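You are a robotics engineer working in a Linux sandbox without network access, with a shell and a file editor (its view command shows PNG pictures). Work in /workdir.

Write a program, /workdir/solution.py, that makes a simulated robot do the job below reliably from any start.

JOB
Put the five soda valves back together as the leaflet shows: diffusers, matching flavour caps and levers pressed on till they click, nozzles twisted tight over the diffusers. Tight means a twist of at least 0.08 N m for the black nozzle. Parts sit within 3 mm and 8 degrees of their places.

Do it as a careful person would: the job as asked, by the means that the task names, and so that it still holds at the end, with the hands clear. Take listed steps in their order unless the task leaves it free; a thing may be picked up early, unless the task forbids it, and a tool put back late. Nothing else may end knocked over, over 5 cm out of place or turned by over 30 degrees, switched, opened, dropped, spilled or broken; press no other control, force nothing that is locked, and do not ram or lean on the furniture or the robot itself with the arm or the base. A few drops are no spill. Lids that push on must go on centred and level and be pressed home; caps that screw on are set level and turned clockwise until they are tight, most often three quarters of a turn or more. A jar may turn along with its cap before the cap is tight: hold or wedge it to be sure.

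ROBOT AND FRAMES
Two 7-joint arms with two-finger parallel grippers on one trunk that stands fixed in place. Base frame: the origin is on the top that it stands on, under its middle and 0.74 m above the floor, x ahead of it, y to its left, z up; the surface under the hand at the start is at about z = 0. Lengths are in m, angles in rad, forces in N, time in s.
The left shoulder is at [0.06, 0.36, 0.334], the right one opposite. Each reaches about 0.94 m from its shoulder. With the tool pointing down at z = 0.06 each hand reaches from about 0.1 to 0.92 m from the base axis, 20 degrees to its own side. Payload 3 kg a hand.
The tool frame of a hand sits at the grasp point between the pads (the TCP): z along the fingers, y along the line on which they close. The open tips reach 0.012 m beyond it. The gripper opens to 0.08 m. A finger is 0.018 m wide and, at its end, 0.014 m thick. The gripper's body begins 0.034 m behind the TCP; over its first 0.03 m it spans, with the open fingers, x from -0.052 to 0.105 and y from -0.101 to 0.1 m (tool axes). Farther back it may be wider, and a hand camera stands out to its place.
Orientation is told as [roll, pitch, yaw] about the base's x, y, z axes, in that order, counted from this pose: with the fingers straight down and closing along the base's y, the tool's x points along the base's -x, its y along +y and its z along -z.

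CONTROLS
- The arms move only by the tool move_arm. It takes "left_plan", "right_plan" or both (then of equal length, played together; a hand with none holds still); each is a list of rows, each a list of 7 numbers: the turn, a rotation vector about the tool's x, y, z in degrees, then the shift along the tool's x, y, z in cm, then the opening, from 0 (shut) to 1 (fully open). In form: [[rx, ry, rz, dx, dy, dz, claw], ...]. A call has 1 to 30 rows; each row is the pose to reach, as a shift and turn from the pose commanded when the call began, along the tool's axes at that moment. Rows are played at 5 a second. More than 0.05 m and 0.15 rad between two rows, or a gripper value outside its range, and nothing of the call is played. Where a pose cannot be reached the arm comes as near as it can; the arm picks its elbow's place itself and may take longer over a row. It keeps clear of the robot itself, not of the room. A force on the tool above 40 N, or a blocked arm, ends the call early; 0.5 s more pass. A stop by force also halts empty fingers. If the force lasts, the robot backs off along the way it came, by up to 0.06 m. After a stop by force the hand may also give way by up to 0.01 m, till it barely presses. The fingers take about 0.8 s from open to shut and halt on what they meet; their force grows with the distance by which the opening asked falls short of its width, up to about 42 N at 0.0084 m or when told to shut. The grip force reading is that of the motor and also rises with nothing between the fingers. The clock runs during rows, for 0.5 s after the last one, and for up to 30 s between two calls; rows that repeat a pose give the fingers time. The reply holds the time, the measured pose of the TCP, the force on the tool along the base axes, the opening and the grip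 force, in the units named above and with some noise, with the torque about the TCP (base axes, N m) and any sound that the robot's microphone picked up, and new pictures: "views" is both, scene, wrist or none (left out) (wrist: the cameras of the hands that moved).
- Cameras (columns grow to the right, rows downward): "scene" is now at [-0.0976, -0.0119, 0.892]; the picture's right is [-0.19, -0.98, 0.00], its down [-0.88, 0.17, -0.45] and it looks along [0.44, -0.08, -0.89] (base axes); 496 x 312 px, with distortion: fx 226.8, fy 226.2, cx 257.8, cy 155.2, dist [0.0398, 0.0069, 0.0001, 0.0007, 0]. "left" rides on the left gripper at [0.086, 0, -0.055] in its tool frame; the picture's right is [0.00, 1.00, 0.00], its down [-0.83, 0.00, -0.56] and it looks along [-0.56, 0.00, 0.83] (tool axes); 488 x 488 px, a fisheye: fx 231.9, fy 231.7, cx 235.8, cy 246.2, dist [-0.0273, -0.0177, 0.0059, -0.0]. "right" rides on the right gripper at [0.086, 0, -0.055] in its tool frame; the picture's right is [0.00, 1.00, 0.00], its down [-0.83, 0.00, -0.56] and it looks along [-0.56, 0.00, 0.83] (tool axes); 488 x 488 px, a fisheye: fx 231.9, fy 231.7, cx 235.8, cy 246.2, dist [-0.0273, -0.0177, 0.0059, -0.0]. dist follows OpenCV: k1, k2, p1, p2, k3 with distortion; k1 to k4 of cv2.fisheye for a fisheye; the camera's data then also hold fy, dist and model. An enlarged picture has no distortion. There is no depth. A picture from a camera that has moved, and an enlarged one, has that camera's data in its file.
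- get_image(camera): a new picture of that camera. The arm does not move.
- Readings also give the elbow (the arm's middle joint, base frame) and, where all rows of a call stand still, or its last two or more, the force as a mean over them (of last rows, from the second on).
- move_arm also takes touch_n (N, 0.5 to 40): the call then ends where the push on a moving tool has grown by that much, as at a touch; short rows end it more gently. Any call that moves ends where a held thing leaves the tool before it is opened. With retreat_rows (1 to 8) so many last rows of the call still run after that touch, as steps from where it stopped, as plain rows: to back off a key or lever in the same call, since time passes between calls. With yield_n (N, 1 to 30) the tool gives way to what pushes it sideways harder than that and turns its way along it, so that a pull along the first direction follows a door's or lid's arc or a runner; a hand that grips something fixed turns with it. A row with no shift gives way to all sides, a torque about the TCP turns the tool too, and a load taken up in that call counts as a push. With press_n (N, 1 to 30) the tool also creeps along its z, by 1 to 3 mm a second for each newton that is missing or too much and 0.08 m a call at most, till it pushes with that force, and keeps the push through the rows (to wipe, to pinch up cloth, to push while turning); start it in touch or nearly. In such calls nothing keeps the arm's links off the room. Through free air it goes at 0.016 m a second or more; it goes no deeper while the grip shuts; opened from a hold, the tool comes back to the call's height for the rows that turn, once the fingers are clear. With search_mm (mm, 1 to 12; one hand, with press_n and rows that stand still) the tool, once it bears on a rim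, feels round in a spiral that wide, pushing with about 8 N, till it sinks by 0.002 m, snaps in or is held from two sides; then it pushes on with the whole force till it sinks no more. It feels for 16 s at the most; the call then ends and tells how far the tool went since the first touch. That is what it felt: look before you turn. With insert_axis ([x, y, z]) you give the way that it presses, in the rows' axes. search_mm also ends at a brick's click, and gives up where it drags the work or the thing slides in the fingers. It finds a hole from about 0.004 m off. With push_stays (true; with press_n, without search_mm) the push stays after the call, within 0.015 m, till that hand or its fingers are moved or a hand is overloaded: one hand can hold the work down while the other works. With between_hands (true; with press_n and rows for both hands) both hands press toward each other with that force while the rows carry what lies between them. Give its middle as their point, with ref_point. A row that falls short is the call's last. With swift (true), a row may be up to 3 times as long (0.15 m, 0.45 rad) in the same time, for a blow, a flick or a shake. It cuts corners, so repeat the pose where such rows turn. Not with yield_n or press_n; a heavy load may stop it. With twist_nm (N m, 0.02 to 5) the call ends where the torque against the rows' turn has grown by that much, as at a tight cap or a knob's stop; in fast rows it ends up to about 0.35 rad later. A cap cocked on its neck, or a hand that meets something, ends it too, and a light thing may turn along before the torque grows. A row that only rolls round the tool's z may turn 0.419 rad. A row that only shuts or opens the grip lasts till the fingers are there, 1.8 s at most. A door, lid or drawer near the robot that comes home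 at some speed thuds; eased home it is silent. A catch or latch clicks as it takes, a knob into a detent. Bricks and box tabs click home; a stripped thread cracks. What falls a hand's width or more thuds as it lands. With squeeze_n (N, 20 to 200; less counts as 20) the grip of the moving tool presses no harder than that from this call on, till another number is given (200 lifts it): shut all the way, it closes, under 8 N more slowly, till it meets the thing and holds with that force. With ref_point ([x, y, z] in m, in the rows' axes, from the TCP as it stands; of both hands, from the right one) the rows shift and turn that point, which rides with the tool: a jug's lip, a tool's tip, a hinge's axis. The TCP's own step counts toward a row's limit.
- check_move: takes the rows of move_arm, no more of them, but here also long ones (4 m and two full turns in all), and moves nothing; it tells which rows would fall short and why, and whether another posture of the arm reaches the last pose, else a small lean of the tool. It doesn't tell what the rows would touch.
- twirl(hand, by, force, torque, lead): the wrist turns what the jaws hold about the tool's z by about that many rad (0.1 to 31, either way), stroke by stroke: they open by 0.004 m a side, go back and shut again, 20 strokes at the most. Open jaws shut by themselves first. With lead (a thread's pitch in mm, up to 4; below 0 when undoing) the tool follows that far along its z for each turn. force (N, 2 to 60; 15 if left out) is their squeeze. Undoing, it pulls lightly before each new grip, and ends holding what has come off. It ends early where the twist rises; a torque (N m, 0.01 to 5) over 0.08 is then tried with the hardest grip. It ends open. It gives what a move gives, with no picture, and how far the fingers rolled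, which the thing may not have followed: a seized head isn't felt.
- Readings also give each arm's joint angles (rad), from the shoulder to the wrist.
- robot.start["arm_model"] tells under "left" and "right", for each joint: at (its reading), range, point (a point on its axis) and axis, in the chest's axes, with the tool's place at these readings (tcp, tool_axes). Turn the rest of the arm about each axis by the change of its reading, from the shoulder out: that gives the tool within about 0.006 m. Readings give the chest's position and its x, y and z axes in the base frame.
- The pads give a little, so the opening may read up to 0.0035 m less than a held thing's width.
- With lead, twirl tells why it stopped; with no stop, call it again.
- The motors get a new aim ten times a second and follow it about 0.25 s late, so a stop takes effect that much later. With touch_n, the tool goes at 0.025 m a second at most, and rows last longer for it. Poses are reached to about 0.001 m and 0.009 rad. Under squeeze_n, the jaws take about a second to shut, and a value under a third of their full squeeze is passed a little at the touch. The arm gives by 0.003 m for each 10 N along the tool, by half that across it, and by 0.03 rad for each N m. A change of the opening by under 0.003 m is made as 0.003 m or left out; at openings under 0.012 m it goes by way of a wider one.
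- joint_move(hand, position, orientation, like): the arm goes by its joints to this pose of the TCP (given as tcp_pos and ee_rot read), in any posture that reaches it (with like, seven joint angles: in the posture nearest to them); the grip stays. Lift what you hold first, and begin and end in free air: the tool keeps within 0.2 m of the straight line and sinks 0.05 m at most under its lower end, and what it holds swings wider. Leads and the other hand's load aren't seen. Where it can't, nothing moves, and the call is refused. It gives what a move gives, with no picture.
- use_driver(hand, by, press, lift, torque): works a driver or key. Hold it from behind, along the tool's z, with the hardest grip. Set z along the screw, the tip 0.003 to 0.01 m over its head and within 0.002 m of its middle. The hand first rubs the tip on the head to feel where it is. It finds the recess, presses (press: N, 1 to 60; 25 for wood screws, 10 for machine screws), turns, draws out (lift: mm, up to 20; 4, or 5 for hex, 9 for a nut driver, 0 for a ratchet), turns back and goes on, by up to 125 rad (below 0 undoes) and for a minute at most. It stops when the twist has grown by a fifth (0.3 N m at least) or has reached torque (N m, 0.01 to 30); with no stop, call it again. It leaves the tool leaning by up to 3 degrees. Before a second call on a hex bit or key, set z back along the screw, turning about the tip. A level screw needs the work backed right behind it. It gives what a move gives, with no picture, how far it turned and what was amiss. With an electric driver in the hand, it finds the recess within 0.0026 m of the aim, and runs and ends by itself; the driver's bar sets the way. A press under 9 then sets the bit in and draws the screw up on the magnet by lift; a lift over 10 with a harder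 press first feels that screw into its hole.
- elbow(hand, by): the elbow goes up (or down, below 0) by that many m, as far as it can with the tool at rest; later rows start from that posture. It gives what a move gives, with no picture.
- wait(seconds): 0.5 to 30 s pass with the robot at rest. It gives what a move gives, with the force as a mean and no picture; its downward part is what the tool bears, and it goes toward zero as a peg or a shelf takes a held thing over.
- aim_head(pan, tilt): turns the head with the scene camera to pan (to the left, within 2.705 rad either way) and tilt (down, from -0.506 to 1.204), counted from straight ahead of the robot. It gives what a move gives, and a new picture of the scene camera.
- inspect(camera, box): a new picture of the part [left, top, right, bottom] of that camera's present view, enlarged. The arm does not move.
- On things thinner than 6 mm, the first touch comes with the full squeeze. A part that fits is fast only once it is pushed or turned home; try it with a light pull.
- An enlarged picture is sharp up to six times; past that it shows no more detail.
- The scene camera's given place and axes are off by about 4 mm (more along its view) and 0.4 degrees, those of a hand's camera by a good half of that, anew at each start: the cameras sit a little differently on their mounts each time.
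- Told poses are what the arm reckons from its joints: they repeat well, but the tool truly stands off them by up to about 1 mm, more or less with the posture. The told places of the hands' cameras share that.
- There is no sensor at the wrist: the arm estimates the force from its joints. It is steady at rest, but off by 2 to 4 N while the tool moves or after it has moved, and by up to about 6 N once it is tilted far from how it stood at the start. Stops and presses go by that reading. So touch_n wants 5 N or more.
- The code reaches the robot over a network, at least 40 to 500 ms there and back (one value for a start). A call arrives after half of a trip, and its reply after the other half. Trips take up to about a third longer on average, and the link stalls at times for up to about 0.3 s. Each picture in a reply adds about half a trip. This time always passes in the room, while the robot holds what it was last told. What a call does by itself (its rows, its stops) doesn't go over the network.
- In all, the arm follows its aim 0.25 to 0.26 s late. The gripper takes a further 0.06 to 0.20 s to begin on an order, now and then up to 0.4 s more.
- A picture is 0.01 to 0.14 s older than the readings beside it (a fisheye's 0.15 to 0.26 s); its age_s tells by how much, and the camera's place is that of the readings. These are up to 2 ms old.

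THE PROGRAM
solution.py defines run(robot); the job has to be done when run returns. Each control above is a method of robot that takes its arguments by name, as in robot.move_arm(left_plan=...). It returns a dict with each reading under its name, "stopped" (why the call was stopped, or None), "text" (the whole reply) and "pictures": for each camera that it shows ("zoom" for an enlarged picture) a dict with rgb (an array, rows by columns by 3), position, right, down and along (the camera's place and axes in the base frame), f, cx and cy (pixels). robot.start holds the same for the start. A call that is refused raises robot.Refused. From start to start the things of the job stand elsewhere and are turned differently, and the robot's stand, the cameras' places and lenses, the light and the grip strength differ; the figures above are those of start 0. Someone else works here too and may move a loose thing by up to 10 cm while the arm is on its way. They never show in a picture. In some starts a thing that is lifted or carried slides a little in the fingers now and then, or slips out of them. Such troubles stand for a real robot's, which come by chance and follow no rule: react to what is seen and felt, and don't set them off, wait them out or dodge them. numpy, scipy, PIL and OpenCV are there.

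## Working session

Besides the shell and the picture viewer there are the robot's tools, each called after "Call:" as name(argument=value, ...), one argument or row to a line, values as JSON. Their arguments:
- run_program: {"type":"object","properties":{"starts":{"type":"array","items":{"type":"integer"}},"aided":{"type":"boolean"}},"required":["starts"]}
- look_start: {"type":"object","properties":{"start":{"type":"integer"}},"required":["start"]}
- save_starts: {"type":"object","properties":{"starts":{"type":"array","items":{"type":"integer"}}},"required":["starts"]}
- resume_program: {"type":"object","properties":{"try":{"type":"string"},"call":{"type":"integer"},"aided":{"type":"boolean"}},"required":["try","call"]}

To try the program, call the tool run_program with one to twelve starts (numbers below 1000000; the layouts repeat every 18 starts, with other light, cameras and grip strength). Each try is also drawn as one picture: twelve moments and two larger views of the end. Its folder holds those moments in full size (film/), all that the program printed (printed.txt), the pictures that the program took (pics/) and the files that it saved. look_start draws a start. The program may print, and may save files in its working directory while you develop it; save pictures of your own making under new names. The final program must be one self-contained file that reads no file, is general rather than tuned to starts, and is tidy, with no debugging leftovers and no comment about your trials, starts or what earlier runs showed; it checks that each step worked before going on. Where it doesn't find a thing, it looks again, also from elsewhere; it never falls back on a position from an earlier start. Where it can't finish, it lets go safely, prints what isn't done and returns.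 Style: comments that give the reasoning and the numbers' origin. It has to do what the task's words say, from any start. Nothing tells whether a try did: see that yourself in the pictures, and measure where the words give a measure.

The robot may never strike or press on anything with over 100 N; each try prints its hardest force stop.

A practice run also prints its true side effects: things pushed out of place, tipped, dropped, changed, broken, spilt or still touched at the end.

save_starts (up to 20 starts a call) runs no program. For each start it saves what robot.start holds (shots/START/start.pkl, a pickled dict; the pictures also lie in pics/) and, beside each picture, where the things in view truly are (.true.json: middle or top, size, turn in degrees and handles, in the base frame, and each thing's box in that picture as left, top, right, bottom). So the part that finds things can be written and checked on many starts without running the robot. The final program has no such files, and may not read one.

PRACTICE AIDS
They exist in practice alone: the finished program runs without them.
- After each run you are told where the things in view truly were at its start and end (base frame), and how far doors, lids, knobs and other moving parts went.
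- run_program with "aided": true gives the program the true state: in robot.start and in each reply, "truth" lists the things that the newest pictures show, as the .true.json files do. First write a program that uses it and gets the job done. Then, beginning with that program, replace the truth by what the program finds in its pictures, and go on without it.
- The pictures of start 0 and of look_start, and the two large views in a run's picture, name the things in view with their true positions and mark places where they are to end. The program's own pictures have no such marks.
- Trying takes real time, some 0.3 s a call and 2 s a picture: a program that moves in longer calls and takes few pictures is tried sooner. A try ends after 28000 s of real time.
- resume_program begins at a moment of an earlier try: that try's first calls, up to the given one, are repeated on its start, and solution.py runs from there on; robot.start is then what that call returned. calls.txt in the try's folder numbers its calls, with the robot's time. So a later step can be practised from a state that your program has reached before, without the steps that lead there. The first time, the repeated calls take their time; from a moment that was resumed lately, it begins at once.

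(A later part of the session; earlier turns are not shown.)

```bash
cd /workdir; ls; ls src tools; wc -l src/*.py; ls runs | tail -20
```

```text
pics
runs
shots
solution.py
src
start0
tools
src:
a_model.py
b_vision.py
c_arm.py
d_plan.py
e_job.py
z_debug.py

tools:
base.py
build.sh
ctx.sh
dev.py
drop.py
ed.py
fall.py
fits.py
held.py
lay.pkl
map.py
mont.py
plansim.py
stage.py
surv.py
tr.sh
why.py
  355 src/a_model.py
  428 src/b_vision.py
  259 src/c_arm.py
  298 src/d_plan.py
  414 src/e_job.py
   69 src/z_debug.py
 1823 total
024_start31
024_start34
024_start35
024_start38
024_start4
024_start68
025_start0
025_start1
025_start2
025_start3
026_start0
026_start1
026_start11
026_start2
026_start8
027_start0
027_start1
027_start11
027_start2
027_start28
```

```bash
cd /workdir; cat src/a_model.py
```

```text
"""Put five soda valves together in the leaflet's order: diffusers, nozzles, caps, levers.

The hand cameras map the table from above and are calibrated on the block's coloured rings.
Each part is measured from close by before it is gripped, again in the fingers just before it
is fitted, and a last time on its seat. Hand, grip and way are chosen against a model of all
that stands around. One arm works at a time while the other waits high above its shoulder.

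Lengths are in m and angles in rad, in the base frame unless said otherwise.
"""
import copy
import itertools
from contextlib import suppress
from dataclasses import dataclass, replace
from functools import cache, cached_property

import cv2
import numpy as np
from scipy.optimize import least_squares, linear_sum_assignment
from scipy.spatial.transform import Rotation

UP = np.array([0.0, 0.0, 1.0])


class Setback(Exception):
    """A step did not work; the job takes a new look and goes on from what it sees."""


class Barred(Setback):
    """A step cannot be done as planned, but nothing has been upset."""


# ---------------------------------------------------------------------------------- geometry

def about_z(angle):
    c, s = np.cos(angle), np.sin(angle)
    return np.array([[c, -s, 0], [s, c, 0], [0, 0, 1]])


def about_y(angle):
    c, s = np.cos(angle), np.sin(angle)
    return np.array([[c, 0, s], [0, 1, 0], [-s, 0, c]])


def unit(vectors):
    return vectors / (np.linalg.norm(vectors, axis=-1, keepdims=True) + 1e-12)


def heading(vector):
    return np.arctan2(vector[1], vector[0])


@dataclass(frozen=True, eq=False)
class Frame:
    """A place and three axes (the columns)."""
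    origin: np.ndarray
    axes: np.ndarray

    def __matmul__(self, inner):
        return Frame(self.outward(inner.origin), self.axes @ inner.axes)

    def outward(self, points):
        return np.asarray(points) @ self.axes.T + self.origin

    def inward(self, points):
        return (np.asarray(points) - self.origin) @ self.axes

    def inverse(self):
        return Frame(-self.origin @ self.axes, self.axes.T)


def level(x=0.0, y=0.0, z=0.0, yaw=0.0):
    return Frame(np.array([x, y, z], float), about_z(yaw))


def tilted(angle):
    return Frame(np.zeros(3), about_y(angle))


@dataclass(frozen=True, eq=False)
class Solid:
    """A box about a frame. Rounding its z edges fully makes it a cylinder."""
    frame: Frame
    half: np.ndarray
    margin: float = 0.0         # how far to keep off it, by how well its place is known
    rounding: float = 0.0

    def within(self, frame):
        return replace(self, frame=frame @ self.frame)

    def distance(self, points):
        over = np.abs(self.frame.inward(points)) - self.half
        flat = over[:, :2] + self.rounding
        side = np.hypot(*np.maximum(flat, 0).T) + np.minimum(flat.max(1), 0) - self.rounding
        both = np.stack([side, over[:, 2]])
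        return np.hypot(*np.maximum(both, 0)) + np.minimum(both.max(0), 0)

    def box_corners(self, grow=0.0):
        return self.frame.outward(list(itertools.product((-1, 1), repeat=3)) * (self.half + grow))

    @cached_property
    def bounds(self):
        return self.box_corners().min(0), self.box_corners().max(0)

    def corners(self, grow=0.0):
        angles = np.radians(np.arange(1, 360, 30))
        rim = np.c_[np.cos(angles), np.sin(angles)]
        rim = np.sign(rim) * (self.half[:2] - self.rounding) + rim * (self.rounding + grow)
        return self.frame.outward([[*xy, z] for xy in rim for z in (-self.half[2], self.half[2])])

    def skin(self, spacing):
        ticks = [np.linspace(-1, 1, int(2 * h / spacing) + 2) for h in self.half]
        lattice = np.stack(np.meshgrid(*ticks), -1).reshape(-1, 3)
        return self.frame.outward(lattice[np.abs(lattice).max(1) == 1] * self.half)


def box(xs, ys, zs, margin=0.0):
    spans = np.array([xs, ys, zs], float)
    return Solid(level(*spans.mean(1)), np.ptp(spans, axis=1) / 2, margin)


def cylinder(x, y, radius, zs, margin=0.0):
    half = np.array([radius, radius, (zs[1] - zs[0]) / 2])
    return Solid(level(x, y, np.mean(zs)), half, margin, radius)


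# Edges are arrays of points along them, each row with its direction: x, y, z, dx, dy, dz.

ALL_ROUND = np.linspace(0, 2 * np.pi, 40, endpoint=False)


def circle_edge(radius, z, angles=ALL_ROUND):
    c, s = np.cos(angles), np.sin(angles)
    return np.c_[radius * c, radius * s, np.full_like(c, z), -s, c, 0 * c]


def line_edge(start, end, spacing=0.002):
    start, way = np.asarray(start), np.subtract(end, start)
    count = max(2, int(np.linalg.norm(way) / spacing))
    shares = (np.arange(count) + 0.5) / count
    return np.c_[start + shares[:, None] * way, np.tile(unit(way), (count, 1))]


def turned_edges(profile, eye):
    """The edges that a convex turned shape, given as (z, radius) pairs, shows to the eye."""
    away, bearing = np.hypot(eye[0], eye[1]), heading(eye)
    angles = ALL_ROUND
    edges, facing = [], [np.full(len(angles), eye[2] < profile[0][0])]
    for (z0, r0), (z1, r1) in itertools.pairwise(profile):
        graze = (r0 + (r1 - r0) * (eye[2] - z0) / (z1 - z0)) / away
        facing.append(np.cos(angles - bearing) > graze)
        if abs(graze) < 1:
            for angle in bearing + np.arccos(graze) * np.array([-1, 1]):
                edges.append(line_edge(about_z(angle) @ [r0, 0, z0], about_z(angle) @ [r1, 0, z1]))
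    facing.append(np.full(len(angles), eye[2] > profile[-1][0]))
    for k, (z, radius) in enumerate(profile):
        # The rims at the ends are sharp; a bend in between shows only where it is the outline.
        sharp = k in (0, len(profile) - 1)
        shown = facing[k] | facing[k + 1] if sharp else facing[k] ^ facing[k + 1]
        edges.append(circle_edge(radius, z, angles[shown]))
    return np.vstack(edges)


def box_outline(solid, eye, rounding):
    """The rounded edges of a box between a face that the eye sees and one that it does not."""
    edges, core, own_eye = [], solid.half - rounding, solid.frame.inward(eye)
    for along, first, second in itertools.product(range(3), (-1, 1), (-1, 1)):
        a, b = (along + 1) % 3, (along + 2) % 3
        if (own_eye[a] * first > core[a]) != (own_eye[b] * second > core[b]):
            middle, way = np.zeros(3), np.eye(3)[along] * core
            middle[a], middle[b] = first * core[a], second * core[b]
            out = unit(np.cross(way, own_eye - middle))
            middle += rounding * out * np.sign(out @ middle)
            # Short edges get as many points as long ones: they alone tell a lengthwise shift.
            edges.append(line_edge(*solid.frame.outward([middle - way, middle + way]), core[along] / 6))
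    return np.vstack(edges)


def in_sight(points, eye, solids):
    """Which of the points none of the solids hides from the eye."""
    steps = np.arange(0.003, 0.1, 0.003)
    rays = (points[:, None] + unit(eye - points)[:, None] * steps[:, None]).reshape(-1, 3)
    free = np.ones(len(rays), bool)
    for solid in solids:
        free &= solid.distance(rays) > 0
    return free.reshape(len(points), -1).all(1)


# ------------------------------------------------------------------------ the things of the job
# All sizes were measured in enlarged pictures from the calibrated hand cameras. A part's frame
# lies in the middle of its foot, with z toward its top; a lever's x runs along its paddle.

@dataclass(frozen=True, eq=False)
class Kind:
    name: str
    radius: float
    height: float
    grip: float             # where the TCP holds it, above its foot
    row: float              # its seat's place on the valve, behind the pin
    mouth: float            # the height at which its foot meets the pin, boss, stud or slot
    seat: float             # the height of its foot when it is home
    profile: tuple = ()     # the turned body, as (z, radius)
    bore: float = 0.0       # the radius of the hole in its foot


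BLOCK_TOP = 0.050
VALVE_PITCH = 0.068
RING_RADIUS = 0.0168
DIFFUSER = Kind('diffuser', 0.009, 0.022, 0.015, 0.0, 0.067, 0.056, ((0, 0.009), (0.0168, 0.009)), 0.0035)
NOZZLE = Kind('nozzle', 0.017, 0.043, 0.018, 0.0, 0.056, BLOCK_TOP,
              ((0, 0.0166), (0.026, 0.0166), (0.043, 0.0125)), 0.0135)
CAP = Kind('cap', 0.012, 0.017, 0.015, -0.052, 0.059, BLOCK_TOP, ((0, 0.012), (0.016, 0.012)), 0.007)
LEVER = Kind('lever', 0.014, 0.088, 0.072, 0.052, 0.066, BLOCK_TOP)
ORDER = (DIFFUSER, NOZZLE, CAP, LEVER)      # the leaflet's
DIFFUSER_NUB = ((0.017, 0.0055), (0.0197, 0.0055), (0.0222, 0.0035))
NOZZLE_SPOUT = 0.0095
LEVER_BOXES = (box((-0.006, 0.006), (-0.0022, 0.0022), (0, 0.053)),
               box((-0.014, 0.014), (-0.0038, 0.0038), (0.053, 0.088)))
LEVER_ROUNDINGS = (0.0008, 0.0024)
RACK_HALF = (0.05, 0.085)
RACK_TOP = 0.006
RACK_SOCKETS = ((-0.03, 0.06), (-0.03, 0.0), (-0.03, -0.06), (0.03, 0.03), (0.03, -0.03))
LEAFLET_WIDTH, LEAFLET_LENGTH, LEAFLET_LEAN = 0.42, 0.31, np.radians(25)
# Hue (degrees) and strength of the flavours' colours; see misfits().
FLAVOURS = {'red': (0, 1.1), 'orange': (-30, 1.55), 'brown': (-17, 0.2),
            'green': (-138, 0.8), 'blue': (105, 0.9)}
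UPRIGHT, LYING, UPSIDE_DOWN = 0, 90, 180
TABLE_TINT = (0.73, 1.0, 1.3)       # the pale blue top against white things, in linear light


@dataclass(frozen=True, eq=False)
class Part:
    kind: Kind
    colour: str
    frame: Frame

    def within(self, frame):
        return replace(self, frame=frame @ self.frame)

    def resting(self, spot, tilt=0):
        """With its middle over a level spot, tilted by so many degrees toward the spot's x."""
        flat = level(yaw=np.pi / 2 if self.kind is LEVER else 0.0)
        part = replace(self, frame=tilted(np.radians(tilt)) @ flat)
        return part.within(spot @ level(-part.middle[0], 0, -part.bottom))

    @property
    def name(self):
        return f'{self.colour} {self.kind.name}'

    @property
    def middle(self):
        """Of its bulk, which for a lever is the paddle."""
        return self.frame.outward(LEVER_BOXES[1].frame.origin if self.kind is LEVER else UP * self.kind.height / 2)

    @property
    def axis(self):
        return self.frame.axes[:, 2]

    @property
    def tilt(self):
        """To the nearest quarter turn: UPRIGHT, LYING or UPSIDE_DOWN."""
        return 90 * round(np.arccos(np.clip(self.axis[2], -1, 1)) * 2 / np.pi)

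    @property
    def bottom(self):
        return self.corners()[:, 2].min()

    @property
    def width(self):
        """Along y, which in the tool's frame is the line on which the fingers close."""
        return np.ptp(self.corners()[:, 1])

    def corners(self):
        return np.vstack([solid.corners() for solid in self.solids()])

    def solids(self, margin=0.0):
        kind = self.kind
        shapes = LEVER_BOXES if kind is LEVER else [cylinder(0, 0, kind.radius, (0, kind.height))]
        return [replace(shape, margin=margin).within(self.frame) for shape in shapes]

    def edges(self, eye, screens=()):
        """The edges that it shows to the eye past the screens, in its own frame."""
        own_eye = self.frame.inward(eye)
        if self.kind is LEVER:
            stem, paddle = map(box_outline, LEVER_BOXES, [own_eye] * 2, LEVER_ROUNDINGS)
            edges = np.vstack([stem[in_sight(stem[:, :3], own_eye, LEVER_BOXES[1:])], paddle])
        else:
            edges = turned_edges(self.kind.profile, own_eye)
        if self.kind is DIFFUSER:
            nub = turned_edges(DIFFUSER_NUB, own_eye)[::3]
            body = cylinder(0, 0, DIFFUSER.radius, (0, DIFFUSER_NUB[0][0]))
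            edges = np.vstack([edges, nub[in_sight(nub[:, :3], own_eye, [body])]])
        if self.kind is NOZZLE and own_eye[2] > NOZZLE.height:
            edges = np.vstack([edges, circle_edge(NOZZLE_SPOUT, NOZZLE.height)])
        if self.kind.bore and own_eye[2] < 0:
            edges = np.vstack([edges, circle_edge(self.kind.bore, 0)])
        return edges[in_sight(self.frame.outward(edges[:, :3]), eye, screens)]


def seat_of(kind, valve):
    """A part's home in the block's frame, which lies on the table under the middle pin."""
    return level(kind.row, (valve - 2) * VALVE_PITCH, kind.seat, np.pi / 2)


def block_solids():
    solids = [box((-0.078, 0.078), (-0.193, 0.193), (0, 0.004), 0.001),
              box((-0.070, 0.070), (-0.168, 0.168), (0, BLOCK_TOP), 0.001)]
    for y in np.arange(-2, 3) * VALVE_PITCH:
        solids += [cylinder(CAP.row, y, 0.006, (BLOCK_TOP, CAP.mouth), 0.001),
                   cylinder(0, y, 0.0122, (BLOCK_TOP, NOZZLE.mouth), 0.001),
                   cylinder(0, y, 0.003, (BLOCK_TOP, DIFFUSER.mouth), 0.003),
                   box((0.046, 0.057), (y - 0.0095, y + 0.0095), (BLOCK_TOP, LEVER.mouth), 0.002)]
    return solids


def rack_solids():
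    x, y = np.add(RACK_HALF, 0.003)     # its place is known to about that
    return [box((-x, x), (-y, y), (0, RACK_TOP), 0.001)] + [
        box((x - 0.007, x + 0.007), (y - 0.011, y + 0.011), (0, 0.026), 0.004)
        for x, y in RACK_SOCKETS]


def leaflet_solids():
    """The sheet and the room for its prop; the frame lies in the middle of the lower edge."""
    ys = (-LEAFLET_WIDTH / 2, LEAFLET_WIDTH / 2)
    sheet = box((0, 0.01), ys, (0, LEAFLET_LENGTH), 0.012)
    return [sheet.within(tilted(LEAFLET_LEAN)),
            box((0.05, 0.17), ys, (0, 0.09), 0.008), box((0.09, 0.16), ys, (0, 0.18), 0.008)]


def robot_solids():
    """The head's post and the arms' feet, with the room that the robot itself keeps round them."""
    solids = [cylinder(0, 0, 0.06, (0, 0.15), 0.005), cylinder(0, 0, 0.04, (0, 0.55), 0.005)]
    for y in (-0.36, 0.36):
        solids += [cylinder(0.06, y, radius, zs) for radius, zs in
                   ((0.092, (0, 0.04)), (0.099, (0.04, 0.14)), (0.078, (0.14, 0.40)))]
    return solids


HAND_IN_VIEW = 7        # so many of the hand's solids show in its own camera


def hand_solids(gap):
    """The hand in its tool frame: from the data sheet and from pictures of it from the side."""
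    solids = []
    for side in (-1, 1):
        # A finger: the pad, then two steps for the crank that leads outward behind it.
        for inner, outer, zs in ((0, 0.014, (-0.011, 0.0115)), (0.009, 0.020, (-0.019, -0.011)),
                                 (0.012, 0.026, (-0.035, -0.019))):
            solids.append(box((-0.0095, 0.0095), side * (gap / 2 + np.array([inner, outer])), zs))
    camera = Solid(Frame(np.array([0.092, 0, -0.068]), about_y(-0.6)), np.full(3, 0.0135))
    return solids + [box((-0.022, 0.022), (-0.102, 0.102), (-0.060, -0.0345)),
                     box((-0.032, 0.032), (-0.104, 0.104), (-0.155, -0.060)),
                     box((-0.053, -0.028), (-0.018, 0.018), (-0.087, -0.046)),
                     box((0.030, 0.080), (-0.006, 0.006), (-0.100, -0.072)), camera]
```

```bash
cd /workdir; cat src/b_vision.py
```

```text
# ----------------------------------------------------------------------------------- pictures

class Picture:
    """A picture and its camera. The trim shifts and turns the told camera to where it truly is."""

    def __init__(self, data, trim=np.zeros(6), screens=()):
        self.data, self.trim = data, trim
        self.screens = list(screens)    # the camera's own hand, which hides part of the view
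        self.told = Frame(np.array(data['position']),
                          np.c_[data['right'], data['down'], data['along']])
        self.camera = self.trimmed(trim)
        self.eye = self.camera.origin
        self.size = np.array(data['rgb'].shape[1::-1])

    def trimmed(self, trim):
        return self.told @ Frame(trim[:3], Rotation.from_rotvec(trim[3:]).as_matrix())

    def project(self, points, camera=None):
        """Columns and rows of points. The told centre counts from the picture's corner."""
        x, y, z = np.moveaxis((camera or self.camera).inward(points), -1, 0)
        data, radius = self.data, np.hypot(x, y) + 1e-12
        if data.get('model') == 'fisheye':
            angle = np.minimum(np.arctan2(radius, z), 1.4)
            scale = angle * np.polyval([*data['dist'][::-1], 1], angle ** 2) / radius
        else:
            # Enlarged pictures are plain; the head's wide view only serves to aim them.
            scale = 1 / np.maximum(z, 1e-3)
        return np.stack([data['cx'] + data['f'] * x * scale,
                         data['cy'] + data.get('fy', data['f']) * y * scale], -1) - 0.5

    def shows(self, pixels):
        inside = ((pixels > 1) & (pixels < self.size - 2)).all(-1)
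        if self.data.get('model') == 'fisheye':
            off_centre = np.linalg.norm(pixels - [self.data['cx'], self.data['cy']], axis=-1)
            inside &= off_centre < 0.48 * self.size[0]
        return inside

    def pixel_at(self, point):
        """The length that one pixel spans at a point."""
        return np.linalg.norm(point - self.eye) / self.data['f']

    def scaled(self, factor):
        data = {**self.data, **{name: self.data[name] * factor for name in ('f', 'cx', 'cy')}}
        data['rgb'] = cv2.resize(np.asarray(data['rgb'], np.float32), None, fx=factor, fy=factor,
                                 interpolation=cv2.INTER_AREA if factor < 1 else cv2.INTER_LINEAR)
        return Picture(data, self.trim, self.screens)

    @cached_property
    def rgb(self):
        return cv2.GaussianBlur(np.asarray(self.data['rgb'], np.float32), (0, 0), 0.7)

    @cached_property
    def tones(self):
        """The root evens out the contrast of edges in the light and in the shade."""
        return np.sqrt(self.rgb + 4)


def enlarged(robot, camera, wide, points):
    """The data of a new, enlarged picture of the points. The box's corners become its corners."""
    rays = wide.camera.inward(points)
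    rays /= np.maximum(rays[:, 2:], 0.01)
    corners = wide.project(wide.camera.outward([rays.min(0), rays.max(0)]))
    frame = np.clip(corners + 0.5, 0, wide.size).round(1)
    try:
        return robot.inspect(camera=camera, box=frame.ravel().tolist())['pictures']['zoom']
    except robot.Refused as refusal:
        raise Setback(f'out of the view of the {camera} camera: {refusal}') from refusal


def sample(image, pixels):
    flat = pixels.reshape(len(pixels), -1, 2).astype(np.float32)
    values = cv2.remap(image, flat, None, cv2.INTER_LINEAR, borderMode=cv2.BORDER_REPLICATE)
    return values.reshape(pixels.shape[:-1] + image.shape[2:])


# ------------------------------------------------------------------- finding things by colour

CELL = 0.002


def grid(xs, ys):
    return np.stack(np.meshgrid(np.arange(*xs, CELL), np.arange(*ys, CELL), indexing='ij'), -1)


def top_view(picture, cells, z, screens=(), grow=0.003):
    """The picture laid on the cells of a level plane, and which of them it really shows."""
    pixels = picture.project(np.dstack([cells, np.full(cells.shape[:2], z)]))
    seen, eye = picture.shows(pixels).astype(np.uint8), picture.eye
    for solid in [*screens, *picture.screens]:
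        rays = solid.corners(grow) - eye
        shadow = eye[:2] + rays[:, :2] * (eye[2] - z) / np.maximum(-rays[:, 2:], 0.003)
        outline = ((shadow - cells[0, 0]) / CELL)[:, ::-1].round().astype(np.int32)
        cv2.fillConvexPoly(seen, cv2.convexHull(outline), 0)
    return sample(picture.rgb, pixels), seen > 0


def table_colour(rgb, seen):
    """Colours are judged against the table's, which frees them of a camera's cast and exposure.
    Of all that fills much of a view, the table is the bluest."""
    rgb = rgb[seen] + 1
    blueness = rgb[:, 2] / (rgb[:, 0] + 6)
    return np.median(rgb[blueness >= np.median(blueness)], axis=0) if len(rgb) else np.ones(3)


def misfits(ratios):
    """How unlike each flavour colours are, given against the table; 1 is the usual scatter.
    Glare adds the same light to all channels, so their differences in linear light are used."""
    red, green, blue = np.moveaxis(ratios ** 2.2 * TABLE_TINT, -1, 0)
    tint = red - green + 1j * (blue - green) + 1e-9
    apart = [np.log(tint / strength / np.exp(1j * np.radians(hue))) for hue, strength in FLAVOURS.values()]
    return np.hypot(np.real(apart) / 0.55, np.imag(apart) / 0.26)


def colours(rgb, seen, local=False):
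    """Masks of the colours of the job; if local, against the table nearby, shadows and all."""
    table = table_colour(rgb, seen)
    if local:
        table = cv2.medianBlur(np.where(seen[..., None], rgb, table).astype(np.uint8), 41) + 1.0
    # The offset keeps the grain in dark places from counting as colour.
    red, green, blue = np.moveaxis(np.log((rgb + 6) / (table + 6)), -1, 0)
    warmth, light = red - blue, np.max([red, green, blue], axis=0)
    grey = -np.log(TABLE_TINT) / 2.2
    purity = np.hypot(red - green - grey[0], blue - green - grey[2])
    misfit = misfits(rgb / table)
    masks = {name: own <= np.minimum(misfit.min(0), 1.8) for name, own in zip(FLAVOURS, misfit)}
    masks['brown'] &= green < -0.05     # white things have a tinge of it too, but are lighter
    masks['vivid'] = (purity > 0.4) | ((purity > 0.17) & (warmth > 0.4))
    masks['white'] = (warmth > 0.1) & (purity < 0.17) & (light > (0.1 if local else -0.2))
    masks['black'] = (light < -0.65) & (purity < 0.35) & ~masks['brown']
    masks['table'] = (np.abs(warmth) < 0.13) & (light > -0.9)
    return {name: mask & seen for name, mask in masks.items()}


def colour_shares(pictures, cells, z, screens=()):
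    """For each colour and cell: the share of the pictures that show this colour there."""
    views = [top_view(picture, cells, z, screens) for picture in pictures]
    masks = [colours(*view) for view in views]
    count = np.maximum(sum(seen for _, seen in views), 1)
    return {name: (sum(m[name] for m in masks) / count).astype(np.float32) for name in masks[0]}


def locate(pictures, cells, pattern, screens=()):
    """The level frame in which a pattern fits best, and how well (up to 1).

    The pattern lists (colour, weight, z, xs, ys): points where the colour must or must not be.
    The things of the work place face the robot, so turns of up to 30 degrees are tried."""
    shares = {z: colour_shares(pictures, cells, z, screens) for z in {entry[2] for entry in pattern}}
    pad, (rows, columns) = 160, cells.shape[:2]
    layers = [np.pad(cv2.GaussianBlur(shares[z][colour], (0, 0), 1.5), pad)
              for colour, _, z, _, _ in pattern]
    best = (-np.inf, None)
    for yaw in np.radians(np.arange(-30, 31, 1.5)):
        total = np.zeros((rows, columns), np.float32)
        for layer, (_, weight, _, xs, ys) in zip(layers, pattern):
            points = np.array(list(itertools.product(xs, ys))) @ about_z(yaw)[:2, :2].T
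            for i, j in (points / CELL).round().astype(int) + pad:
                total += layer[i:i + rows, j:j + columns] * (weight / len(points))
        if total.max() > best[0]:
            best = (total.max(), level(*cells.reshape(-1, 2)[total.argmax()], 0, yaw))
    return best[1], best[0]


VALVE_YS = np.arange(-2, 3) * VALVE_PITCH
BLOCK_PATTERN = (
    ('vivid', 0.6, BLOCK_TOP, CAP.row + np.array([-0.009, 0.009]), [*VALVE_YS - 0.009, *VALVE_YS + 0.009]),
    ('vivid', -0.3, BLOCK_TOP, [CAP.row], [*VALVE_YS - 0.022, *VALVE_YS + 0.022]),
    ('vivid', -0.3, BLOCK_TOP, [CAP.row + 0.022], VALVE_YS),
    ('white', 0.4, BLOCK_TOP, [-0.005, 0.005], VALVE_YS))
RACK_PATTERN = (
    ('white', 0.5, RACK_TOP, [-0.046, 0.046], np.linspace(-0.08, 0.08, 7)),
    ('white', 0.5, RACK_TOP, np.linspace(-0.045, 0.045, 5), [-0.081, 0, 0.081]),
    ('white', -0.5, RACK_TOP, [-0.054, 0.054], np.linspace(-0.08, 0.08, 7)),
    ('white', -0.5, RACK_TOP, np.linspace(-0.045, 0.045, 5), [-0.089, 0.089]))
LEAFLET_PATTERN = (
    ('white', 0.4, 0.0, [0.005], np.linspace(-0.205, 0.205, 11)),
    ('white', -0.4, 0.0, [-0.005], np.linspace(-0.205, 0.205, 11)),
    ('white', 0.3, 0.04, [0.04 * np.tan(LEAFLET_LEAN)], [-0.205, 0.205]),
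    ('white', -0.3, 0.04, [0.04 * np.tan(LEAFLET_LEAN)], [-0.215, 0.215]),
    ('white', 0.3, 0.12, [0.12 * np.tan(LEAFLET_LEAN)], np.linspace(-0.2, 0.2, 11)))


def table_bounds(pictures, cells):
    """The lowest and the highest x and y of the table top."""
    table = (colour_shares(pictures, cells, 0.0)['table'] > 0.45).astype(np.uint8)
    table = cv2.morphologyEx(table, cv2.MORPH_OPEN, np.ones((15, 15), np.uint8))
    if not table.any():
        raise Setback('the table is not in view')
    return cells[table > 0].min(0), cells[table > 0].max(0)


def ring_flavours(pictures, cells, block):
    """The flavour of each valve, by the ring round its stud. Each flavour occurs once."""
    costs = np.zeros((len(VALVE_YS), len(FLAVOURS)))
    for picture in pictures:
        rgb, seen = top_view(picture, cells, BLOCK_TOP)
        ratios = rgb / table_colour(rgb, seen)
        for valve, y in enumerate(VALVE_YS):
            away = np.linalg.norm(cells - block.outward([CAP.row, y, 0])[:2], axis=-1)
            costs[valve] += np.minimum(misfits(ratios[seen & (away > 0.008) & (away < 0.015)]), 6).sum(1)
    return [list(FLAVOURS)[k] for k in linear_sum_assignment(costs)[1]]


def find_levers(pictures, rack):
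    """The levers that stand in the rack: where a paddle would be, the pictures are black."""
    cells = grid(*zip(rack.origin[:2] - 0.2, rack.origin[:2] + 0.2))
    black = colour_shares(pictures, cells, RACK_TOP + LEVER.grip)['black']
    levers = [Part(LEVER, 'black', rack @ level(*xy, RACK_TOP, np.pi / 2)) for xy in RACK_SOCKETS]
    return [lever for lever in levers
            if black[np.linalg.norm(cells - lever.middle[:2], axis=-1) < 0.008].mean() > 0.25]


def find_parts(pictures, cells, screens, floor=0.0):
    """Loose parts, the surest first: patches of a part's colour that are just about its size."""
    wanted = [(DIFFUSER, 'white'), (NOZZLE, 'black')] + [(CAP, name) for name in FLAVOURS]
    # Laid on a plane through the parts' bodies, the patches of all views overlap at the parts.
    views = [top_view(picture, cells, floor + 0.015, screens) for picture in pictures]
    masks = [colours(*view, local=True) for view in views]
    seen = sum(view[1] for view in views).astype(np.float32)
    away = np.hypot(*np.mgrid[-25:26, -25:26]) * CELL
    scores = []
    for kind, colour in wanted:
        votes = sum(mask[colour] for mask in masks).astype(np.float32)
        inner, outer = away < 0.8 * kind.radius, np.abs(away - 2.2 * kind.radius) < 0.004
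        inside, outside = (
            cv2.filter2D(votes, -1, area / area.sum())
            / np.maximum(cv2.filter2D(seen, -1, area / area.sum()), 0.8) for area in (inner, outer))
        scores.append(cv2.GaussianBlur(inside - 1.5 * outside, (0, 0), 1.0))
    scores, parts = np.array(scores), []
    points = np.c_[cells.reshape(-1, 2), np.full(seen.size, floor + 0.015)]
    for solid in screens:
        scores[:, solid.distance(points).reshape(seen.shape) < 0.004] = 0
    while scores.max() > 0.42 and len(parts) < 40:
        which, i, j = np.unravel_index(scores.argmax(), scores.shape)
        parts.append(Part(*wanted[which], level(*cells[i, j], floor)))
        scores[:, np.linalg.norm(cells - cells[i, j], axis=-1) < parts[-1].kind.radius + 0.012] = 0
    return parts


# -------------------------------------------------------------------- measuring things by edges

FINE_PIXEL = 0.00025    # at this scale most of the grain is gone, and all close-ups are judged alike


def edge_pixels(picture, frame, edges, camera=None):
    """Where the points of the edges fall in the picture, and the directions across them."""
    pixels = picture.project(frame.outward(edges[:, :3]), camera)
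    along = picture.project(frame.outward(edges[:, :3] + 1e-4 * edges[:, 3:]), camera) - pixels
    return pixels, unit(along[:, ::-1] * [1, -1])


def contrast(tones, pixels, across):
    """How clearly the colour steps across these places, from 0 to 1."""
    step = np.linalg.norm(sample(tones, pixels + across) - sample(tones, pixels - across), axis=-1)
    return step ** 2 / (step ** 2 + 0.6 ** 2)     # grain alone makes steps of about 0.2


def nearest_edges(picture, pixels, across, reach):
    """The clearest step within reach (pixels) of each place, and a weight for it."""
    shifts = np.linspace(-reach, reach, 41)
    line = pixels[:, None] + shifts[:, None] * across[:, None]
    step = np.linalg.norm(sample(picture.tones, line + across[:, None])
                          - sample(picture.tones, line - across[:, None]), axis=-1)
    peak = np.zeros(step.shape, bool)
    peak[:, 1:-1] = (step[:, 1:-1] >= step[:, :-2]) & (step[:, 1:-1] > step[:, 2:])
    clear = peak * step ** 2 / (step ** 2 + 0.6 ** 2)
    chosen = np.arange(len(line)), (clear * (1 - 0.4 * (shifts / reach) ** 2)).argmax(1)
    return line[chosen], clear[chosen]


def fit_edges(pictures, predict, start, spread, reaches):
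    """Parameters that bring predicted edges onto those seen; each is about 0 give or take its
    spread. predict(parameters) gives edge_pixels for every picture. Also tells which share of
    the edges is really there."""
    values = np.array(start, float)
    for reach in reaches:
        found = [(across, *nearest_edges(picture, pixels, across, reach))
                 for picture, (pixels, across) in zip(pictures, predict(values))]

        def misses(trial):
            return np.concatenate([((pixels - seen) * across).sum(1)
                                   for (pixels, _), (across, seen, _) in zip(predict(trial), found)])

        weights = np.concatenate([clear for _, _, clear in found])
        for _ in range(2):
            # Steps that belong to something else lie far off and lose their say.
            say = np.sqrt(weights / (1 + (3 * misses(values) / reach) ** 2)) * 3 / reach
            values = least_squares(lambda trial: np.r_[say * misses(trial), trial / spread],
                                   values, x_scale=spread, max_nfev=4).x
    return values, np.mean(np.minimum(3 * weights, 1) / (1 + (2 * misses(values) / reach) ** 4))


def ring_edges():
    ring = circle_edge(RING_RADIUS, BLOCK_TOP + 0.0003)
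    return np.vstack([ring + [CAP.row, y, 0, 0, 0, 0] for y in VALVE_YS])


def visible_rings(picture, block, screens):
    edges = ring_edges()
    points = block.outward(edges[:, :3])
    return edges[in_sight(points, picture.eye, [*screens, *picture.screens])
                 & picture.shows(picture.project(points))]


def calibrate(pictures, block, screens):
    """A hand camera's trim and the block's frame, from views of the rings from several sides:
    an error of the mount turns with the hand, while the rings stay."""
    rings = [visible_rings(picture, block, screens) for picture in pictures]

    def predict(values):
        return [edge_pixels(picture, block @ level(*values[6:]), edges, picture.trimmed(values[:6]))
                for picture, edges in zip(pictures, rings)]

    # The data sheet puts the mount within about 2 mm and 0.004 rad.
    spread = np.array([0.002, 0.002, 0.004] + [0.004] * 3 + [0.005, 0.005, 0.001, 0.03])
    values, support = fit_edges(pictures, predict, np.zeros(10), spread, (12, 8, 5, 3, 2))
    return values[:6], block @ level(*values[6:]), support


def fit_block(picture, block, screens):
    """The block as the arm reckons it in this very posture, which may differ by about 1 mm."""
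    edges = visible_rings(picture, block, screens)
    if len(edges) < 20:
        return block
    values, support = fit_edges(
        [picture], lambda values: [edge_pixels(picture, block @ level(*values), edges)],
        np.zeros(3), np.array([0.0005, 0.0005, 0.0003]), (4, 2.5, 2))
    return block @ level(*values) if support > 0.5 else block


def fit_part(picture, part, frame_for, ranges, spread, screens=()):
    """Measure a part. frame_for(parameters) places it; each parameter is tried over its range.
    Gives the part and the share of its edges that the picture bears out."""
    picture = picture.scaled(picture.pixel_at(part.middle) / FINE_PIXEL)
    screens = [solid for solid in (*screens, *picture.screens)
               if solid.distance(np.linspace(part.middle, picture.eye, 20)).min() < 0.06]

    def edges_for(values):
        return replace(part, frame=frame_for(values)).edges(picture.eye, screens)

    trials = np.array(list(itertools.product(*ranges)), float)
    edges = edges_for(trials.mean(0))
    if len(edges) < 20:
        return part, 0.0
    # The ranges' steps move an edge by up to about 1 mm, so edges are widened to that.
    tones = cv2.GaussianBlur(picture.tones, (0, 0), 1.8)
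    pixels, across = map(np.array, zip(*(edge_pixels(picture, frame_for(t), edges) for t in trials)))
    along = across[..., ::-1] * [1, -1]
    scores = (contrast(tones, pixels, 2 * across) - contrast(tones, pixels, 2 * along)).mean(1)
    results = [(part, 0.0)]
    while scores.max() > -1 and len(results) < 6:
        start = scores.argmax()
        scores[np.abs(pixels - pixels[start]).mean((1, 2)) < 4] = -1
        shown = max(edges_for(trials[start]), edges[::2], key=len)
        values, support = fit_edges(
            [picture], lambda values: [edge_pixels(picture, frame_for(values), shown)],
            trials[start], np.array(spread), (7, 4, 2.5))
        results.append((replace(part, frame=frame_for(values)), support))
    return max(results, key=lambda result: result[1])


def span(limit, step):
    return np.arange(-limit, limit + step / 2, step)


def fit_resting(picture, part, screens):
    """A loose part whose place is known to 0.011 and, if it lies, its heading to 15 degrees."""
    pivot = level(*part.middle)
    own, turns = pivot.inverse() @ part.frame, span(0.24, 0.12) if part.tilt == LYING else [0.0]
    return fit_part(picture, part, lambda v: pivot @ level(*v[:2], 0, v[2]) @ own,
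                    [span(0.011, 0.0012)] * 2 + [turns], [0.02, 0.02, max(turns) + 1e-4], screens)


def likeness(picture, part):
    """Tells ways of resting apart. Most of a wrong outline runs through plain table or plain
    part; where two outlines are alike, the bore in the foot decides."""
    picture = picture.scaled(picture.pixel_at(part.middle) / FINE_PIXEL)
    tones = cv2.GaussianBlur(picture.tones, (0, 0), 1.5)
    steepness = np.sqrt(np.square(np.gradient(tones, axis=(0, 1))).sum((0, 3)))
    pixels, _ = edge_pixels(picture, part.frame, part.edges(picture.eye))
    outline = cv2.polylines(np.zeros(steepness.shape, np.uint8), [cv2.convexHull(pixels.round().astype(np.int32))], True, 1)
    score = np.log(cv2.mean(steepness, outline)[0] + 1e-6)
    if part.frame.inward(picture.eye)[2] < -0.02:
        bore = edge_pixels(picture, part.frame, circle_edge(part.kind.bore, 0))
        score += 0.5 * (nearest_edges(picture, *bore, 3)[1].mean() - 0.3)
    return score


def fit_fallen(picture, part, screens):
    """A loose part that may rest in any way. The way that was expected gets the benefit of doubt."""
    spot = level(*part.middle[:2], part.bottom, heading(part.axis))
    guesses = [part.resting(spot @ level(yaw=yaw), LYING) for yaw in np.radians(np.arange(0, 360, 30))]
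    if part.kind is LEVER:
        return max((fit_resting(picture, guess, screens) for guess in guesses), key=lambda result: result[1])
    guesses += [part.resting(spot, UPRIGHT), part.resting(spot, UPSIDE_DOWN)]
    return max((fit_resting(picture, guess, screens) for guess in guesses),
               key=lambda result: likeness(picture, result[0]) + 0.05 * result[0].axis @ part.axis)


def fit_seated(picture, part, screens):
    """A part that may stand too high on its seat, or beside it."""
    aside = unit(np.cross(picture.eye - part.middle, UP))
    results = [fit_part(picture, part, lambda v: level(*v[0] * aside + v[1] * UP) @ part.frame,
                        [span(0.0036, 0.0012), heights], [0.02] * 2, screens)
               for heights in (span(0.0012, 0.0012), span(0.006, 0.0012) + 0.0084)]
    return max(results, key=lambda result: result[1])


def fit_held(picture, part, tool):
    """A part that may have slid down between the pads."""
    across, nearby = tool.axes[:, 1], span(0.0012, 0.0012)
    ways = np.array([-UP, np.cross(across, UP), across])

    def attempt(slides):
        seen, support = fit_part(picture, part, lambda v: level(*v @ ways) @ part.frame,
                                 [slides, nearby, 0.7 * nearby], [0.001 + max(slides), 0.001, 0.001])
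        return support, ways @ (seen.middle - part.middle)

    # From here, a slide under 0.0025 cannot be told from a small error in the part's distance.
    # That distance was seen better while the part stood, so it is kept.
    support, shift = attempt(nearby)
    results = [(support + 0.05, shift * [0, 0, 1])]
    for middle in (0.006, 0.014, 0.022):
        support, shift = attempt(middle + span(0.0036, 0.0012))
        if shift[0] > 0.0025:
            results.append((support, shift * [1, 0, 1]))
    support, shift = max(results, key=lambda result: result[0])
    return part.within(level(*shift @ ways)), support
```

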